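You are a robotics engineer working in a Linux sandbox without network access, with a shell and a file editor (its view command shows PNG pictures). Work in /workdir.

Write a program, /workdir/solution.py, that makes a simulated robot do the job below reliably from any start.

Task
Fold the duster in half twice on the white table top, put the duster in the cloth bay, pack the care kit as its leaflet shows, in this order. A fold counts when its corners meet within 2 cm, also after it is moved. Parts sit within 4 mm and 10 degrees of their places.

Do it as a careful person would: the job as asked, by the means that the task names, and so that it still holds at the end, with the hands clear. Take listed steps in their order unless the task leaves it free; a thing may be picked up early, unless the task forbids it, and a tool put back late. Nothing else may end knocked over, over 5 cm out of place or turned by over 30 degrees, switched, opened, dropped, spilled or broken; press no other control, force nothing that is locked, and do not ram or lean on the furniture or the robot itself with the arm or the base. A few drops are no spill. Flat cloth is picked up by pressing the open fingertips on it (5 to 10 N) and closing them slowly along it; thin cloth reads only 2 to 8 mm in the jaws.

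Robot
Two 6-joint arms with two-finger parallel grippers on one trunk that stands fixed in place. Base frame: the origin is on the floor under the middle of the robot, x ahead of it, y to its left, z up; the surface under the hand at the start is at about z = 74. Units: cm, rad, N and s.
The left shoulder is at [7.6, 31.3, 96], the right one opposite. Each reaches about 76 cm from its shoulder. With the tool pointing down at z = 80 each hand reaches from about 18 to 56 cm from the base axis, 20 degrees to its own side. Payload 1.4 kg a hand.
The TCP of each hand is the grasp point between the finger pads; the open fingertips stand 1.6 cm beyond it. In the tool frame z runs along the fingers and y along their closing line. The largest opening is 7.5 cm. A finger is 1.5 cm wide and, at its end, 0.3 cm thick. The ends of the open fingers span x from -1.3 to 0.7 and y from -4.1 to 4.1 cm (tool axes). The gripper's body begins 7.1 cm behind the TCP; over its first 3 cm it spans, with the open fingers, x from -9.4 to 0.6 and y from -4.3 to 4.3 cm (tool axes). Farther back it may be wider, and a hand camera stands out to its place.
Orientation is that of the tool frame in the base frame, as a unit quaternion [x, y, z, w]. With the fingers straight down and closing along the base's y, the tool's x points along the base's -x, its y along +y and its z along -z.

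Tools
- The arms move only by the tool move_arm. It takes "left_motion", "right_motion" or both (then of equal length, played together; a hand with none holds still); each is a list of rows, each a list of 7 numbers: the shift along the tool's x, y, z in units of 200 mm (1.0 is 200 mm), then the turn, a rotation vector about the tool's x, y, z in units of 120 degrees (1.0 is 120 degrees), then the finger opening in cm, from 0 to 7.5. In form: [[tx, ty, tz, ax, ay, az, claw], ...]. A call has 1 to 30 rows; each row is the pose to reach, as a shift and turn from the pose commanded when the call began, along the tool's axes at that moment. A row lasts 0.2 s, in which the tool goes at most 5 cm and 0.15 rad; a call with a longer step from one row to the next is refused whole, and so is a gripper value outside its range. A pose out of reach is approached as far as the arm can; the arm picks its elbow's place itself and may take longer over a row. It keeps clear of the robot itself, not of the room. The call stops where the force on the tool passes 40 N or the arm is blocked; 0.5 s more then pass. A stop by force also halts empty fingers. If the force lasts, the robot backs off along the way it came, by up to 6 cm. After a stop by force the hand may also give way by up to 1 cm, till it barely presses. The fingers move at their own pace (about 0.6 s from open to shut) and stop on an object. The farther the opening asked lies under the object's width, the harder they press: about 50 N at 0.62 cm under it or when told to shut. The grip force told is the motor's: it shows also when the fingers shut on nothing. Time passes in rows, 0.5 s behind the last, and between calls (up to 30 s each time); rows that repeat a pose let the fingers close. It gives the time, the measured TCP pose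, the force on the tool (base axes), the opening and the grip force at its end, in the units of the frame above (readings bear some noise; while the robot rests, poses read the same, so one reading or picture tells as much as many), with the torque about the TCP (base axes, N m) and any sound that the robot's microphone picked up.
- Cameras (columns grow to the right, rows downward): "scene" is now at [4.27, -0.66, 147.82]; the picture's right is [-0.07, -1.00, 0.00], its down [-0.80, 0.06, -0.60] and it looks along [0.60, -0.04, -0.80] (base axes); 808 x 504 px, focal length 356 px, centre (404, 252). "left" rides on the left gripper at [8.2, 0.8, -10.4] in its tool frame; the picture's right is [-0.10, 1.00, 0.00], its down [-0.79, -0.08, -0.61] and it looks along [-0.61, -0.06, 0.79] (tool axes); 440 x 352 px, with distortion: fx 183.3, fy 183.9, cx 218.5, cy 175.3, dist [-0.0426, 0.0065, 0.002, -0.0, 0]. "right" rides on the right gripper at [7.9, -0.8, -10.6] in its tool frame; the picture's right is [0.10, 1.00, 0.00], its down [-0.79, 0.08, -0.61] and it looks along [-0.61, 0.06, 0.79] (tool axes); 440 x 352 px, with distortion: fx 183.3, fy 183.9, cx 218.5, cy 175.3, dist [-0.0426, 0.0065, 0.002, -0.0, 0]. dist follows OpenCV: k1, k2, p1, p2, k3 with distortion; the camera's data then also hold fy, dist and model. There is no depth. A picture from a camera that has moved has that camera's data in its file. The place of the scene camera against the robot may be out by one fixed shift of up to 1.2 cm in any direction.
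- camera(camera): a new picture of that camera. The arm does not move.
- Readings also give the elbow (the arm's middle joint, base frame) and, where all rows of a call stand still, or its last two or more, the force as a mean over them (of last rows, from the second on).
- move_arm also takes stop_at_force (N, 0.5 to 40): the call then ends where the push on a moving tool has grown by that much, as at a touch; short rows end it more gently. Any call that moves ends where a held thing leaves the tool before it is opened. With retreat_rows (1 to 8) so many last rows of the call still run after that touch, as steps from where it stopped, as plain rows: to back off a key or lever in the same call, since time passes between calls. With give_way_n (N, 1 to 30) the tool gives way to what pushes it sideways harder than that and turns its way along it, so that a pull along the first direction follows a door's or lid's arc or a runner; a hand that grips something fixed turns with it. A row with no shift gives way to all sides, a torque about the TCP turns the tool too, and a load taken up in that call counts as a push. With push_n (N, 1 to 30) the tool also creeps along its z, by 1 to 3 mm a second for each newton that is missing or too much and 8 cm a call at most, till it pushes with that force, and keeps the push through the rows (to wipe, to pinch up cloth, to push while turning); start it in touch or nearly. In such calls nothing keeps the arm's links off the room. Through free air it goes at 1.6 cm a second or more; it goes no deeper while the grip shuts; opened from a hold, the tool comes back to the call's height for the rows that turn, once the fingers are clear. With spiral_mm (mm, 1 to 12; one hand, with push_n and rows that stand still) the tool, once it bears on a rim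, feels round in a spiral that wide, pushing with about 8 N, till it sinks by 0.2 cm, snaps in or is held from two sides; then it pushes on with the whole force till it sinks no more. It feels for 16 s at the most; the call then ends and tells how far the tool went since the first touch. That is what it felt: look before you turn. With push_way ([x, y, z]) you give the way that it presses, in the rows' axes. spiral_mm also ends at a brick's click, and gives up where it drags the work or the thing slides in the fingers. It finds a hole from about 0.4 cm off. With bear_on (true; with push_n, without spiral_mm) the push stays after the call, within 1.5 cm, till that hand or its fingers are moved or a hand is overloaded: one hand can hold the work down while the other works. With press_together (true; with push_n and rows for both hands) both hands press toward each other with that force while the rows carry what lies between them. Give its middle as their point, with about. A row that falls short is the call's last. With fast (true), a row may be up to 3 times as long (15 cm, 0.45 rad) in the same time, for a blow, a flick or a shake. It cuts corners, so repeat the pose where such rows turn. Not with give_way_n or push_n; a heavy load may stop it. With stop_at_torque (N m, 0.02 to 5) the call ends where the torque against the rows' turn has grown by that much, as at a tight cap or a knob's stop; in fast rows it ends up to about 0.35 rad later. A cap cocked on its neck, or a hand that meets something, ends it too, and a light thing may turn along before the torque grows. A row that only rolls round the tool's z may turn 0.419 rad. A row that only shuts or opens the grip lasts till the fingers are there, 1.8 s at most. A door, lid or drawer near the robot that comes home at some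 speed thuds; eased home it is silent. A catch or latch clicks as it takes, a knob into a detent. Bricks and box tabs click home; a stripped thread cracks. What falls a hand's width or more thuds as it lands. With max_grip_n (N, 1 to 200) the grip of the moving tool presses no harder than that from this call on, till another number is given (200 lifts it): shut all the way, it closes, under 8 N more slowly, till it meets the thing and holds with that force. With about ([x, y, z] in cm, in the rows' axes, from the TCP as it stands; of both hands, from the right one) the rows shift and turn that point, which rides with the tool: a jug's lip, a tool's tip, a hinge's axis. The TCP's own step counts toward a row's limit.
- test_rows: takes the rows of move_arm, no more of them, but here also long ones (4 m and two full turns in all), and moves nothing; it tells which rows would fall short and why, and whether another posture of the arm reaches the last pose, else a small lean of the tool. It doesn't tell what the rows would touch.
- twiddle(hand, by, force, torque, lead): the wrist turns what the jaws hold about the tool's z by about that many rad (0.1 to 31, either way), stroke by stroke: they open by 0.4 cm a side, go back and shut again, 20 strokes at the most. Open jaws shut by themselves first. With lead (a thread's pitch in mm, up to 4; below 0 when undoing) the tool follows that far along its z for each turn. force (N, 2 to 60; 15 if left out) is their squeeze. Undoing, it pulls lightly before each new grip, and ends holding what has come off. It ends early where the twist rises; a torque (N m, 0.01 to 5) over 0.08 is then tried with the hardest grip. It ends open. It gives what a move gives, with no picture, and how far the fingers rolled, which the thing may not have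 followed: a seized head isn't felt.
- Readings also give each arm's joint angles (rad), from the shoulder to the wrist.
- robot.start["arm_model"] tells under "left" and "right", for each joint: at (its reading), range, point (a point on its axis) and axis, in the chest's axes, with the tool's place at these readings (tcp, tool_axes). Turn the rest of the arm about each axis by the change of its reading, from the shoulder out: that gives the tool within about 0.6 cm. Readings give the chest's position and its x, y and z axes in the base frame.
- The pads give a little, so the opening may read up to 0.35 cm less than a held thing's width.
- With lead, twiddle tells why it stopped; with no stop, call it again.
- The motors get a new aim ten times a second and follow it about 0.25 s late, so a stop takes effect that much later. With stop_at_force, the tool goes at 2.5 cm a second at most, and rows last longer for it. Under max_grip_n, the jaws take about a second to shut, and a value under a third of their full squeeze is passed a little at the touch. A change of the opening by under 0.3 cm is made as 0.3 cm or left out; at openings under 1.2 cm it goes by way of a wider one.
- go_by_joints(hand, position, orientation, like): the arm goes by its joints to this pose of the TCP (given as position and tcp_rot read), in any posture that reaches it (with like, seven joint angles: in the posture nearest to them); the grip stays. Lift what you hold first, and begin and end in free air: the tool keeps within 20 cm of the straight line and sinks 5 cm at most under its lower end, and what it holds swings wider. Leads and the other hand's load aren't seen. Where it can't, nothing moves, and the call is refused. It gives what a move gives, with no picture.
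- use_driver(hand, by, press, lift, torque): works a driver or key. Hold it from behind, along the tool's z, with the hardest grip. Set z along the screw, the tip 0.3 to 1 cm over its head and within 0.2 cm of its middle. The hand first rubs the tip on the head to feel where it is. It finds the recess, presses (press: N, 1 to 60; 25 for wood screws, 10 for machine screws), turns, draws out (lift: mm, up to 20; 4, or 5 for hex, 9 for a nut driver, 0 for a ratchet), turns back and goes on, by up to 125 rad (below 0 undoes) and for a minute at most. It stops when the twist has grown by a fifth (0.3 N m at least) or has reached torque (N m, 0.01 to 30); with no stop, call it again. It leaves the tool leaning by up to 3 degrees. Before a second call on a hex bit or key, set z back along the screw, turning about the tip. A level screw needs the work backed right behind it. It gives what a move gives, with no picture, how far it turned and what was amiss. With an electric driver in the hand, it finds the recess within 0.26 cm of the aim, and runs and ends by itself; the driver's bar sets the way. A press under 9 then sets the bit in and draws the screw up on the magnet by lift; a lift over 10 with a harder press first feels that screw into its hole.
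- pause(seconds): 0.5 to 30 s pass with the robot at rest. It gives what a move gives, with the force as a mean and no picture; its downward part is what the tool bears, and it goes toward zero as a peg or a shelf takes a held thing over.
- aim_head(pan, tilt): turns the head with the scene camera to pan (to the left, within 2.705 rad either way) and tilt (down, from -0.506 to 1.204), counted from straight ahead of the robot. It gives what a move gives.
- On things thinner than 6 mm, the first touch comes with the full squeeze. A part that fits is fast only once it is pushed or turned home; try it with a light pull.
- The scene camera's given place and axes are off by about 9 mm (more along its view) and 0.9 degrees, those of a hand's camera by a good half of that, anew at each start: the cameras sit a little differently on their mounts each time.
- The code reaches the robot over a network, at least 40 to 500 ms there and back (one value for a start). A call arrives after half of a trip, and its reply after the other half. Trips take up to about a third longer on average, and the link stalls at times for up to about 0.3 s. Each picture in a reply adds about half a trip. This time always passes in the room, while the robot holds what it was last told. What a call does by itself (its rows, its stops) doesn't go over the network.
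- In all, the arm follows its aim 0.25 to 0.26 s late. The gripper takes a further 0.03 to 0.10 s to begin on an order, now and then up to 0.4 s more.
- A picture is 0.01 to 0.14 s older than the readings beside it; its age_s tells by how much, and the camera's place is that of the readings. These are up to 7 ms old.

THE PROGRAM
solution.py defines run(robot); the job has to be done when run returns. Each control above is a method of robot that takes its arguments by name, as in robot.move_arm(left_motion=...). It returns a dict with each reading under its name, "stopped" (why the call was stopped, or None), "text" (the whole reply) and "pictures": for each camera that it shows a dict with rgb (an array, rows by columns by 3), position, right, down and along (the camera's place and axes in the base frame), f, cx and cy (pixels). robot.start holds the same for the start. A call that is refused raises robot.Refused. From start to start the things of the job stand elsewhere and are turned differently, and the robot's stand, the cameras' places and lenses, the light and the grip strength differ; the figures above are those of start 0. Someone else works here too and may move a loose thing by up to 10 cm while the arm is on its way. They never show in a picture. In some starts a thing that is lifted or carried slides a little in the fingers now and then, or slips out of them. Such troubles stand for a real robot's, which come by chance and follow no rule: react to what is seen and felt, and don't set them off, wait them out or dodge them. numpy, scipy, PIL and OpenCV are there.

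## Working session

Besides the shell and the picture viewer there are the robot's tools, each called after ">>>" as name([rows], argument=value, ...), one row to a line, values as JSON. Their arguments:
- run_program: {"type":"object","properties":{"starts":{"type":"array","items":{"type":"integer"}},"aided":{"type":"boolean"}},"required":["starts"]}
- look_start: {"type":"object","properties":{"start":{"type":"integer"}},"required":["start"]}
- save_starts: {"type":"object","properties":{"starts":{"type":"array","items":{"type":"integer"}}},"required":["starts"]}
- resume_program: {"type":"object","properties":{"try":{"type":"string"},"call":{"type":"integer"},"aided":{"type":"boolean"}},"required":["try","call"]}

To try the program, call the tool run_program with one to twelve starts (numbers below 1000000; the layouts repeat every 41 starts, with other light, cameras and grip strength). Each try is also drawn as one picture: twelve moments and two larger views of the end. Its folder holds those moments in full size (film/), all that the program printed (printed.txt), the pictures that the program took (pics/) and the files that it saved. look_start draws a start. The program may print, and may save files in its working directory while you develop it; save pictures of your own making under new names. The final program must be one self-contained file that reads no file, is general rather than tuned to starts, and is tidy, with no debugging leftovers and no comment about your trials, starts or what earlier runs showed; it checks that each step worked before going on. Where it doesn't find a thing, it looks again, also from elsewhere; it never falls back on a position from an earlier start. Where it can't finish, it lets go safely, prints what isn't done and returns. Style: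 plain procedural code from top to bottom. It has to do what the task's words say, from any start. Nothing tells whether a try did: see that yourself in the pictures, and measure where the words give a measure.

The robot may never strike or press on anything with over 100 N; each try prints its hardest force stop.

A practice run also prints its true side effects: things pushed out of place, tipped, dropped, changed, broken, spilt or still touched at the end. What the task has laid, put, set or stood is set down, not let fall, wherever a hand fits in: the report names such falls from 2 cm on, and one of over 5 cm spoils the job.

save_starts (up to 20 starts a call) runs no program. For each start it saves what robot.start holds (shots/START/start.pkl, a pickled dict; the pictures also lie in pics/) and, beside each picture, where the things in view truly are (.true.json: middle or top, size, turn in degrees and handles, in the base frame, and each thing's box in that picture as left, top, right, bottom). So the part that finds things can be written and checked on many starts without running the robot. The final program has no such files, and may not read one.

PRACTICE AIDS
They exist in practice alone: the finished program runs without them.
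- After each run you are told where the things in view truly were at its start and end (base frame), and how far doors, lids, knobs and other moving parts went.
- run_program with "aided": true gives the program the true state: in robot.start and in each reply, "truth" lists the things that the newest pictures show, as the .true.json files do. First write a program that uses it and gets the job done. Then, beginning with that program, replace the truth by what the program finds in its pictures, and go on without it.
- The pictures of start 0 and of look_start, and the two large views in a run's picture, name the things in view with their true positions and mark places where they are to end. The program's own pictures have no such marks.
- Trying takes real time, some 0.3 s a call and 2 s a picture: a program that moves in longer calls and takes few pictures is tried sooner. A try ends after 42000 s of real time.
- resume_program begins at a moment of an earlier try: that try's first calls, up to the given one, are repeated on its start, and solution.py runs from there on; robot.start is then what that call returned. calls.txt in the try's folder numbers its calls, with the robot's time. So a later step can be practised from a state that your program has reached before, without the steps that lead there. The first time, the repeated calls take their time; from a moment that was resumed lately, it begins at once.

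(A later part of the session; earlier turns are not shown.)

```bash
cd /workdir/dev; sed -n 1,500p e_cloth.py
```

```text
# ---------------------------------------------------------------- seeing the duster

CLOTH = 28.8
CLOTH_Z = TABLE_Z + 0.15
SPACING = 0.25


def cloth_mask(view, pale=False):
    """Which pixels show the orange duster. Seen at a flat angle it is pale; against the caddy's card it must not be."""
    view = leaving_out(view, [placed(PARTS[name]["edges"][0], pose) for name, pose in S["parts"].items()])
    caddy = np.vstack([placed(CADDY["edges"][0] * [1, 1, up], S["caddy"]) for up in (0, 1)])
    off_caddy = leaving_out(view, [caddy])["free"] > 0
    red, yellow, _ = np.moveaxis(cv2.GaussianBlur(view["tones"], (0, 0), 0.6), -1, 0)
    core = (red > 0.26) & (red < 0.72) & (yellow > np.where(off_caddy, 0.3 if pale else 0.52, 0.6))
    core = cv2.dilate(cv2.morphologyEx(np.uint8(core), cv2.MORPH_OPEN, np.ones((2, 2))), np.ones((5, 5)))
    return core * (red + yellow > np.where(off_caddy, 0.45 if pale else 0.55, 0.9)) * view["free"]


def cloth_outline(view):
    """The duster's outline on the table, anticlockwise in even steps; or None."""
    x, y = (middle + np.arange(-half, half, 0.125) for middle, half in zip(S["table"], TABLE_HALF + 2))
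    places = np.stack(np.broadcast_arrays(x, y[:, None], CLOTH_Z), -1)
    covered = sample(np.float32(cloth_mask(view)), project(view, places), 0)
    contours = cv2.findContours(np.uint8(cv2.GaussianBlur(covered, (0, 0), 1.0) > 0.45), cv2.RETR_EXTERNAL,
                                cv2.CHAIN_APPROX_NONE)[0]
    largest = max(contours, key=cv2.contourArea, default=None)
    if largest is None or cv2.contourArea(largest) < 12 * 64:
        return None
    points = places[largest[:, 0, 1], largest[:, 0, 0], :2]
    points = points if cv2.contourArea(largest, oriented=True) > 0 else points[::-1]
    points = sum(np.roll(points, shift, 0) for shift in (-1, 0, 1)) / 3
    way = np.append(0, np.cumsum(np.linalg.norm(np.diff(points, axis=0), axis=1)))
    return np.stack([np.interp(np.arange(0, way[-1], SPACING), way, column) for column in points.T], 1)


def area_of(outline):
    return cv2.contourArea(np.float32(outline))


def see_cloth(tag=""):
    """The duster's outline from the head; if it does not show there, from the hands that are free."""
    view = look("scene")
    outline = cloth_outline(view)
    top(tag, view, outline)  # DEV
    for hand in SIDE:
        if outline is None and not any(map(has_cloth, SIDE)):
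            views = overviews(at(S["zone"] + [8, 20 * SIDE[hand]], TABLE_Z), hand)
            outlines = [cloth_outline(view) for view in views]
            outline = max((one for one in outlines if one is not None), key=area_of, default=None)
    if outline is None:
        raise Failed("the duster is not to be found")
    return outline


def line_of(points):
    """The line through these points: a point on it, its direction, and their mean distance from it."""
    _, sizes, axes = np.linalg.svd(points - points.mean(0), full_matrices=False)
    return points.mean(0), axes[0] * np.sign(axes[0] @ (points[-1] - points[0])), sizes[1] / math.sqrt(len(points))


def leg_of(outline, corner, way, first, last):
    """The outline between two distances from a corner, anticlockwise (way 1) or clockwise."""
    return outline[(corner["index"] + int(way) * np.arange(round(first / SPACING), round(last / SPACING))) % len(outline)]


def corner_at(outline, index, first, last):
    """The corner at this point of the outline, judged by its legs between two distances from there: its tip, the way
    into the cloth, and a flaw below 1 if it is square. Legs that begin farther off pass over a dog-ear."""
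    corner = {"index": index, "tip": outline[index], "legs": last}
    (a, along_a, rough_a), (b, along_b, rough_b) = (line_of(leg_of(outline, corner, way, first, last)) for way in (1, -1))
    angle = wrap(angle_of(along_b) - angle_of(along_a))
    corner["inward"] = heading(angle_of(along_a) + angle % (2 * math.pi) / 2)
    if not 0.6 < angle < 2.5:
        return dict(corner, flaw=9.0)
    crossing = a + along_a * np.linalg.solve(np.column_stack([along_a, -along_b]), b - a)[0]
    blunt = max(0.0, norm(crossing - corner["tip"]) - first + 0.55)
    flaw = norm([(angle - math.pi / 2) / 0.5, max(rough_a, rough_b) / 0.25, blunt / 0.9, 0.6 * (first > 1)])
    tip = corner["tip"] + (crossing - corner["tip"]) * (flaw < 1) * (1.0 if first > 1 else 0.5)
    return dict(corner, tip=tip, flaw=flaw, ear=math.sqrt(2) * np.linalg.norm(outline - tip, axis=1).min())


def corners_of(outline):
    """The corners at all points where the outline sticks out."""
    ahead, behind = np.roll(outline, -8, 0) - outline, outline - np.roll(outline, 8, 0)
    bend = np.arctan2(behind[:, 0] * ahead[:, 1] - behind[:, 1] * ahead[:, 0], (ahead * behind).sum(1))
    sharpest = np.max([np.roll(bend, shift) for shift in range(-7, 8)], 0)
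    legs = [(0.75, 4.75), (2.75, 7.0)] + [(5.5, 11.0)] * (openness(outline) > 0.76)
    return [min((corner_at(outline, i, *leg) for leg in legs), key=lambda corner: corner["flaw"])
            for i in np.nonzero((bend == sharpest) & (bend > 0.6))[0]]


def corner_in(view, corner, reach, z=CLOTH_Z):
    """Fits a right angle to the duster in a close picture, within reach of this corner. Gives it, or None."""
    legs = corner.get("legs", 4.75)
    steps = np.arange(-reach - legs - 1.5, reach + legs + 1.5, 0.1)
    pixels = project(view, np.stack(np.broadcast_arrays(corner["tip"][0] + steps, corner["tip"][1] + steps[:, None], z), -1))
    free = sample(view["free"], pixels, 0)
    inside = cv2.GaussianBlur((2 * sample(np.float32(cloth_mask(view, True)), pixels, 0) - 1) * free, (0, 0), 2.0)
    shifts, best = grid((-reach, -reach), (reach, reach), 0.1), (0.55, None)
    lengths, depths = np.repeat(np.linspace(0.18, 0.95, 13) * legs, 6), np.tile(np.linspace(-0.75, 0.75, 6), 13)
    for turn in np.linspace(-8, 8, 13) / legs ** 2:
        a, b = (heading(angle_of(corner["inward"]) + turn + side * math.pi / 4) for side in (1, -1))
        probes = np.vstack([np.outer(lengths, a) + np.outer(depths, b), np.outer(lengths, b) + np.outer(depths, a)])
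        scores = (sample(inside, (shifts[:, None] + probes - steps[0]) / 0.1) * np.tile(np.sign(depths), 2)).mean(1)
        scores -= 0.02 * np.linalg.norm(shifts, axis=1) + 0.05 * abs(turn)
        if scores.max() > best[0]:
            shift = shifts[scores.argmax()]
            blunt = sample(inside, (shift + np.array([[1.1, 1.1], [1.7, 0.5], [0.5, 1.7]]) @ [a, b] - steps[0]) / 0.1).mean() < 0
            best = (scores.max(), dict(corner, tip=corner["tip"] + shift, inward=unit(a + b), blunt=blunt, fit=scores.max()))
    found = best[1] or corner  # DEV
    keep(view, view["name"] + "_corner", [at(found["tip"] + 3 * k * heading(angle_of(found["inward"]) + s * math.pi / 4), z) for k in (0, 1) for s in (1, -1)])  # DEV
    print("corner", view["name"], "%.2f" % best[0], corner["tip"], found["tip"] - corner["tip"], "%.2f" % wrap(angle_of(found["inward"]) - angle_of(corner["inward"])), near_corner(found["tip"]), "BLUNT" * int(found.get("blunt", 0)))  # DEV
    return best[1]


def rectangle_of(outline):
    """The rectangle round an outline: its middle, its long side's heading (ahead or to the right), length and width."""
    middle, sizes, angle = cv2.minAreaRect(np.float32(outline))
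    angle = wrap(math.radians(angle + 90 * (sizes[1] > sizes[0])) + math.pi / 4, math.pi) - math.pi / 4
    return np.array(middle), angle, max(sizes), min(sizes)


def openness(outline):
    return area_of(outline) / CLOTH ** 2


# ---------------------------------------------------------------- holding the duster

# A scoop has one fingertip on the table this far outside an edge, and the other on the cloth this far inside it.
OUTSIDE, DEEP = 1.2, 4.0
# The hands scoop an edge this far in from its corners, and pinch a corner this far from its tip.
INSET, OFF_TIP = 1.5, 2.7
# Held by a hem, the duster hangs this long. One layer reads less than TWO_LAYERS between the fingers.
HANGS, TWO_LAYERS = 25.8, 0.26
# Laying an end down, the fingers trail by this angle and stop this far short of its place.
TRAIL, HELD = 0.65, 2.3
# The hands keep an edge taut by drawing this much apart.
TAUT = 0.6


class LostHold(Exception):
    """The duster is not in the fingers as it should be."""


def has_cloth(hand):
    return S["grip"][hand] < 0.5 and gap(hand) > max(0.07, S["grip"][hand] + 0.03)


def tip_of(hand):
    return placed(TIP, S["pose"][hand])


def between_hands():
    return (tip_of("left") - tip_of("right"))[:2]


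def holding(hand, spot, height, R, towards=None):
    """The pose with the fingertips at this height over spot, leaning outwards as far as the reach needs."""
    tip = at(spot, S["felt table"][hand] + height)
    axis = at(left_of(heading(bearing(hand, spot)) if towards is None else towards), 0)
    for lean in np.arange(0, 1.2, 0.025):
        leant = rot(-lean * axis) @ R
        if margin(hand, tip - leant @ TIP, leant, slice(1, 4)) > 0.1:
            break
    return tip - leant @ TIP, leant


def pitch_for(span):
    """How far two hands that face each other lean apart, with their fingertips this far from each other."""
    return max(0.22, 1.12 - 0.045 * span)


def facing(end, ahead, span, stations):
    """The ways of both hands, facing each other across a line that runs ahead to end, through stations: how far
    short of that end, how high, and how much the fingers trail."""
    along = left_of(ahead)
    return {hand: [holding(hand, end + side * span / 2 * along - short * ahead, height,
                           rot(at(along * sum(trail), 0)) @ tool(angle_of(-side * along), pitch_for(span)), ahead)
                   for short, height, *trail in stations] for hand, side in SIDE.items()}


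def abreast(stations, span):
    """The same over the zone, through stations (how far from its near end, how high)."""
    return facing(S["zone"], heading(0), span, [(-x, height) for x, height in stations])


def in_caddy_frame(spots):
    return (spots - S["caddy"][0][:2]) @ S["caddy"][1][:2, :2]


def level_at(spot):
    """How high over the table the duster rests at this spot."""
    x, y = in_caddy_frame(spot)
    if abs(x) > CADDY_HALF[0] or abs(y) > CADDY_HALF[1]:
        return 0.0
    return FLOOR_Z if x > BAY_X - BAY_HALF else FOAM_Z


def cloth_obstacles():
    """What a hand has to keep off when it reaches for the duster, which may lie on the caddy or in its bay."""
    things = obstacles(("duster", "caddy", "bay"))
    pieces = [(-11, 0, 6.35, 11, FOAM_Z - 0.6)] + [(BAY_X + 10.8 * x, 10.8 * y, 0.5 + 10.5 * abs(y), 0.5 + 10.5 * abs(x), RIM_Z)
                                                   for x, y in ((1, 0), (-1, 0), (0, 1), (0, -1))]
    for k, (x, y, half_x, half_y, height) in enumerate(pieces):
        things[k] = (chain(S["caddy"], (np.array([x, y, 0]), np.eye(3))), np.array([half_x, half_y, height]), False)
    return things


def pinching(hand, spot, yaws, pitch):
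    """The first pose with both fingertips on spot, closing across one of yaws and clear of everything; or None."""
    things = cloth_obstacles()
    for yaw in yaws:
        for lean in sorted(pitch + np.arange(-0.7, 0.6, 0.1), key=lambda lean: abs(lean - pitch - 0.01)):
            R = tool(yaw, lean)
            pose = (at(spot, TABLE_Z + level_at(spot) + 0.7 * abs(math.sin(lean))) - R @ TIP, R)
            if -0.55 < lean < 0.75 and min(margin(hand, *raised(pose, up)) for up in (0, 5)) > 0.08 and \
                    clearance(placed(hand_points(5.5), raised(pose, 0.3)), things) > 0.6 and has_room(hand, pose):
                return pose
    return None


def hold_at(hand, spot, yaws, pitch, opening=DEEP + OUTSIDE, corner=None, still=(0, 0)):
    """A plan for a pinch, or None if the hand cannot get there. The hand's camera will aim it by the corner. The
    finger on the side that still points to keeps its place while they close."""
    pose = pinching(hand, spot, yaws, pitch)
    return pose and {"pose": pose, "spot": spot, "yaws": np.array(yaws), "pitch": pitch, "opening": opening,
                     "corner": corner, "still": np.array(still)}


def corner_hold(hand, corner, way, pitch, inset, depth, outside=OUTSIDE):
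    """The plan for pinching the edge that leaves a corner anticlockwise (way 1) or clockwise: inset along that edge,
    with one fingertip at this depth inside it and the other one outside."""
    along, inward = (heading(angle_of(corner["inward"]) + side * way * math.pi / 4) for side in (-1, 1))
    return hold_at(hand, corner["tip"] + along * inset + inward * (depth - outside) / 2,
                   angle_of(along) + np.array([0, 0.25, -0.25]), pitch, depth + outside, corner, inward * (outside > 0))


def fit_together(holds):
    """Whether both hands can take their holds, and the poses a little higher, without meeting each other."""
    if not all(holds.values()):
        return False
    poses = {hand: holds[hand]["pose"] for hand in SIDE}
    clouds = [placed(hand_points(5.5), pose) for pose in poses.values()]
    nearer = 0.5 * unit(poses["right"][0] - poses["left"][0]) - [0, 1.2, 0]
    places = {hand: [poses[hand][0] + nearer * side * inward + UP * up
                     for inward, up in ((-6, 14), (1, 14), (1, 9), (1, 5), (1, 0.5))] for hand, side in SIDE.items()}
    ways = {hand: [(p, reachable_pose(hand, p, wrist_angles(hand, *poses[hand]))) for p in places[hand]] for hand in SIDE}
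    return cKDTree(clouds[0]).query(clouds[1])[0].min() > 2.5 and accepted(ways)


def approach(goals):
    """Takes the empty hands over everything to these poses; one after the other if they meet on the way."""
    ways = {hand: way_over(hand, goal) for hand, goal in goals.items()}
    if not travel({hand: way[:1] * (max(map(len, ways.values())) - len(way)) + way for hand, way in ways.items()}):
        withdraw([hand for hand in SIDE if not has_cloth(hand)])
        if not all(go_over(hand, goal) for hand, goal in sorted(goals.items(), key=lambda pair: -pair[1][0][0])):
            raise LostHold


def press(frames, force, **options):
    """Runs the rows with the fingertips pressed on what lies under them."""
    down = np.mean([R.T @ -UP for _, R, _ in frames[0].values()], 0)
    return play(frames, push_n=force, push_way=[float(v) for v in unit(down)], **options)


def give_of(hand, pose):
    """How far a pressed arm gives: outwards, and along its fingers."""
    return 0.018 * (pose[0] - BASE[hand])[:2] + 1.3 * pose[1][:2, 2]


def bear_evenly(poses, force):
    """Presses the open fingertips down at these poses and rolls the hands till both tips bear alike."""
    shifts = {hand: -give_of(hand, pose) for hand, pose in poses.items()}
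    turns = {hand: at(0.025 * left_of(heading(bearing(hand, p))), 0) for hand, (p, R) in poses.items()}
    gains, levers = {hand: 0.02 for hand in poses}, {hand: 0.0 for hand in poses}
    for rows in (7, 3, 3, 3, 3, 3):
        press([{hand: (S["aim"][hand][0] + at(shifts[hand] * share, -0.04 * (k + 1)),
                       rot(turns[hand] * share) @ S["aim"][hand][1], S["grip"][hand]) for hand in poses}
               for k, share in enumerate(np.linspace(0, 1, rows) if rows > 3 else np.ones(rows))], force)
        bearing_well = []
        for hand, pose in poses.items():
            axis = unit(np.cross(pose[1][:, 1], UP))
            twist, load = axis @ S["last"][hand + "_wrist_torque"], S["last"][hand + "_ft_force"][2]
            lever = np.clip(100 * twist / max(load, 3.0) / (S["grip"][hand] / 2), -1, 1)
            gains[hand] *= 0.55 if lever * levers[hand] < -0.1 else 1.0
            shifts[hand], turns[hand] = 0.5 * (placed(TIP, pose) - tip_of(hand))[:2], gains[hand] * lever * axis
            levers[hand] = lever
            bearing_well.append(abs(lever) < 0.45 and load > 0.7 * force)
            print("   bear", hand, "%.2f" % lever, load, -2 * shifts[hand])  # DEV
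        if all(bearing_well):
            break
    for hand, pose in poses.items():
        S["felt table"][hand] = TABLE_Z + np.clip((tip_of(hand) - placed(TIP, pose))[2] - 0.1, -0.7, 0.7)


def pinch(holds, force, lead):
    """Pinches up the cloth as planned and lifts it a little. The soft arms are told to go inwards by lead beforehand."""
    poses, openings = ({hand: hold[key] for hand, hold in holds.items()} for key in ("pose", "opening"))
    if not play(rows_through([{hand: (*raised(pose, up), openings[hand]) for hand, pose in poses.items()}
                              for up in (3.0, 1.2, 0.8)], 3.0)):
        raise LostHold
    behind = {hand: np.clip(S["aim"][hand][0] - S["pose"][hand][0], -0.8, 0.8) for hand in poses}
    play([{hand: (p + behind[hand] * [1, 1, 0.5] + UP * 0.5, R, openings[hand]) for hand, (p, R) in poses.items()}] * 2)
    bear_evenly(poses, force)
    down = {hand: tip_of(hand) - placed(TIP, pose) for hand, pose in poses.items()}  # DEV
    for _ in range(3):
        openings = {hand: min(openings[hand], gap(hand)) * (gap(hand) > 0.5) for hand in poses}
        shares = [0] * (lead > 0) + [*np.linspace(0, 1, round(max(openings.values()) / 0.4) + 1), 1]
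        if press([{hand: (S["aim"][hand][0] + at(holds[hand]["still"] * (lead + share * opening / 2), -0.04 * (k + 1)),
                          S["aim"][hand][1], float(opening * (1 - share))) for hand, opening in openings.items()}
                  for k, share in enumerate(shares)], force):
            break
        lead = 0.0
    S["grip"].update({hand: 0.0 for hand in poses})
    got = {hand: tip_of(hand) - placed(TIP, pose) for hand, pose in poses.items()}  # DEV
    play(rows_through([{hand: (*raised(S["aim"][hand], 4.0), 0.0) for hand in poses}] * 2, 2.0))
    resync(*poses)
    if max(map(gap, poses)) > 0.5:
        set_grip(poses, [0.0] * 4)
    picture(list(poses)[0])  # DEV
    for hand in poses: print("   pinch", hand, placed(TIP, poses[hand])[:2], "open %.1f" % holds[hand]["opening"], "down", down[hand], "got", got[hand], "gap", gap(hand), near_corner3(tip_of(hand)))  # DEV


def aimed(hand, hold, layers, reach=2.5):
    """The same plan after a look with the hand's camera; None if the duster is no longer there, or its corner is
    not found where several layers are to be taken."""
    view, corner, spot = look(hand), hold["corner"], hold["spot"]
    z = CLOTH_Z + 0.1 * (layers - 1) + level_at(spot)
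    seen = corner and corner_in(view, corner, reach, z)
    if seen is None:
        pixels = project(view, np.column_stack([grid(spot - 3.5, spot + 3.5, 0.5), np.full(225, z)]))
        covered = sample(np.float32(cloth_mask(view, True)), pixels, 0).sum()
        return hold if covered >= 0.15 * sample(view["free"], pixels, 0).sum() and layers == 1 else None
    turn = wrap(angle_of(seen["inward"]) - angle_of(corner["inward"]))
    R = rot([0, 0, turn])[:2, :2]
    return hold_at(hand, seen["tip"] + R @ (spot - corner["tip"]), hold["yaws"] + turn, hold["pitch"], hold["opening"],
                   seen, R @ hold["still"]) or (hold if layers == 1 else None)


def hovering(hold):
    """The pose over a hold from which the hand's camera also sees its corner."""
    p, R = hold["pose"]
    to_corner = hold["corner"]["tip"] - hold["spot"] if hold["corner"] else np.zeros(2)
    return p + at(unit(to_corner) * max(0.3 * norm(to_corner), norm(to_corner) - 2.5), 5.0), R


def take_up(holds, force=6, layers=1):
    """The hands go to their holds and pinch up the duster; one that gets nothing tries again, reaching farther in.
    Gives the holds taken."""
    S["grip"].update({hand: hold["opening"] for hand, hold in holds.items()})
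    approach({hand: hovering(hold) for hand, hold in holds.items()})
    hands = list(holds)
    for _ in range(3):
        holds = dict(holds, **{hand: aimed(hand, holds[hand], layers) for hand in hands})
        if not all(holds.values()):
            break
        pinch({hand: holds[hand] for hand in hands}, force, 0.5 * (layers == 2))
        hands = [hand for hand in holds if not has_cloth(hand)]
        if not hands:
            return holds
        for hand in hands:
            hold, (more, steady) = holds[hand], (0.8, 0.5) if layers == 1 else (0.1 * layers, 1.0)
            holds[hand] = dict(hold, opening=min(OPEN, hold["opening"] + more), spot=hold["spot"] + more / 2 * hold["still"],
                               still=steady * hold["still"])
        play([{hand: (*hovering(holds[hand]), holds[hand]["opening"]) for hand in hands}] * 3)
    raise LostHold


def carry_cloth(ways, step=3.0):
    """Takes the hands that hold the duster along their ways. After a stop they go on if they still hold it."""
    frames = rows_through(frames_along(ways, step))
    for _ in range(4):
        if play(frames) or not all(map(has_cloth, ways)):
            break
        nearest = np.argmin([sum(norm(frame[hand][0] - S["pose"][hand][0]) for hand in ways) for frame in frames])
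        frames = frames[min(nearest + 2, len(frames) - 1):]
    if not all(has_cloth(hand) and norm(way[-1][0] - S["pose"][hand][0]) < 8 for hand, way in ways.items()):
        raise LostHold


def let_go(*hands, wide=3.0):
    """Opens the fingers close over the table and lifts them off the cloth."""
    play([{hand: (*raised(S["aim"][hand], 0.05 * k), wide * min(k, 5) / 5) for hand in hands} for k in range(1, 7)])
    travel({hand: [raised(S["aim"][hand], 7.0)] for hand in hands}, step=2.5)


def withdraw(hands=tuple(SIDE)):
    """Takes the hands up and apart, then out of the head's view."""
    ways = {}
    for hand in hands:
        p, R = S["aim"][hand]
        if abs(p[1]) < 40:
            away = p + [max(0.0, 28 - p[0]), 8 * SIDE[hand], 7 * (p[2] < 92)]
            ways[hand] = [(away, wrist_pose(hand, away, wrist_angles(hand, p, R)))]
    if ways:
        travel(ways)
    park(*hands)


def trailing_way(hand):
    """A way that lifts the duster off the table and draws it across the zone, so that its farthest corner trails."""
    side, here = SIDE[hand], tip_of(hand)[:2]
    first, last = S["zone"] + [7, -16 * side], S["zone"] + [12, 18 * side]
    way = [(here, 8 + 2 * level_at(here)), (0.6 * here + 0.4 * (S["zone"] + [12, 0]), 28), (first + [2, 6 * side], 39), (first, 39),
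           (0.9 * first + 0.1 * last, 34), (0.1 * first + 0.9 * last, 4), (last, 2)]
    return [holding(hand, spot, height, tool(-0.7 * side, 0.3)) for spot, height in way]


def lay_aside():
    """After a mishap: lays down in the zone what a hand still holds, and takes the hands away."""
    resync(*SIDE)
    holders = [hand for hand in SIDE if has_cloth(hand)]
    high = any(tip_of(hand)[2] > TABLE_Z + 8 for hand in holders)
    if len(holders) == 2 and high:
        travel(abreast([(2, 20), (20, 2)], max(11.0, norm(between_hands()) - 1)))
    empty = [hand for hand in SIDE if hand not in holders]
    S["grip"].update({hand: 3.0 for hand in empty})
    withdraw(empty)
    if len(holders) == 1 and high:
        travel({holders[0]: trailing_way(holders[0])})
    if holders:
        travel({hand: [raised(S["aim"][hand], min(0.0, TABLE_Z + level_at(tip_of(hand)[:2]) + 2 - tip_of(hand)[2]))]
                for hand in holders})
        let_go(*holders)
    withdraw()


# ---------------------------------------------------------------- spreading the duster

def hanging_stations(x):
    """Stations that lift the duster from where the hands hold it till it hangs free at x."""
    here = (tip_of("left") + tip_of("right"))[0] / 2 - S["zone"][0]
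    return [(0.85 * here + 0.15 * x, 13), (0.4 * here + 0.6 * x, 25), (x, HANGS + 4)]


def lay_out(span, length=None):
    """Lifts the duster by both hands and lays it down going away from the robot, so that its lower end trails.
    If it is not known how long it hangs, the hands first draw it taut."""
    first, last = (max(21.0 - S["zone"][0], -7), (1.5, 1.6)) if length else (-4.0, (3, 2.2))
    carry_cloth(abreast(hanging_stations(first), span))
    while span - norm(between_hands()) < 1.2 and span < 40 and not length:
        span += 2.5
        carry_cloth(abreast([(first, HANGS + 4)], span))
    if not length:
        span = norm(between_hands())
        length = HANGS - 6 * (span > 31)
    print("taut at", round(norm(between_hands()), 1), gap("left"), gap("right"))  # DEV
    # The lower end first only grazes the table, so that it trails and does not tuck under.
    graze = [(first, length + 0.8)] * 4 + [(5, length - 0.9), (9, length - 3)]
    carry_cloth(abreast(graze + [(length + last[0], last[1])], span), 2.0)
    S["trailing"] = S["zone"]


def edge_hold(hand, corner, way, pitch, top_only):
    """The plan for taking an edge at its corner, or beside a dog-ear. With both fingertips on the cloth it takes only
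    the top layer."""
    inset = corner["ear"] + 1 if corner.get("ear", 0) > 2.4 else INSET
    return corner_hold(hand, corner, way, pitch, *((inset + 0.6, 5.7, -0.5) if top_only else (inset, DEEP)))


def by_edge(outline, corners):
    """Hangs the duster by the corners of an edge that faces the robot. If it lay open, it is then folded in half;
    else it is laid out again."""
    top_only, pitch = openness(outline) < 0.6, pitch_for(norm(corners["left"]["tip"] - corners["right"]["tip"]) - 2 * INSET)
    holds = {hand: edge_hold(hand, corner, SIDE[hand], pitch, top_only) for hand, corner in corners.items()}
    if not fit_together(holds):
        return False
    top("edge", pts=[hold["spot"] for hold in holds.values()], outline=outline); print("EDGE", top_only)  # DEV
    if openness(outline) > 0.72: mark("edge%d" % _N[0])  # DEV
    seen = [hold["corner"] for hold in take_up(holds).values()]
    length, span = norm(seen[0]["tip"] - seen[1]["tip"]), norm(between_hands())
    whole = openness(outline) > 0.72 and length > CLOTH - 0.6 and span > 25 and not any(corner.get("blunt", True) for corner in seen)
    print("   edge %.2f span %.2f" % (length, span), whole, gap("left"), gap("right"))  # DEV
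    if not (whole and max(map(gap, SIDE)) < TWO_LAYERS and first_fold(span + TAUT)):
        lay_out(span, HANGS - top_only)
        smooth_far_hem()
    return True


def smooth_far_hem():
    """Lets go of the hem by which the duster was laid out, and pats its corners flat."""
    held = (tip_of("left") + tip_of("right"))[:2] / 2
    slip_off(heading(0), min(5.0, S["table"][0] + 9 - held[0]))
    far = {hand: corner_in(look(hand), corner, 2.0) for hand, corner in end_corners(held + [HELD, 0], heading(0), CLOTH).items()}
    print("SMOOTH", tr())  # DEV
    if any(far.values()):
        pat({hand: corner for hand, corner in far.items() if corner})


def turn_out(near, far, holds, mirrored):
    """The near hand takes a corner, the other one the edge beside it. They hang the duster and lay it out sideways,
    so that the corner's other edge comes to face the robot."""
    take_up(holds)
    side, span = SIDE[near], np.clip(norm(between_hands()), 17.0, 19.5)
    across, out = heading(-0.44 * side), heading(1.13 * side)
    inner = np.array([max(32.5, S["zone"][0] + 3), max(-10.0, S["table"][1] - 7) if near == "left" else 10.0])
    start, way = (inner - out * 2, out) if mirrored else (inner + out * (HANGS + 3), -out)
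```

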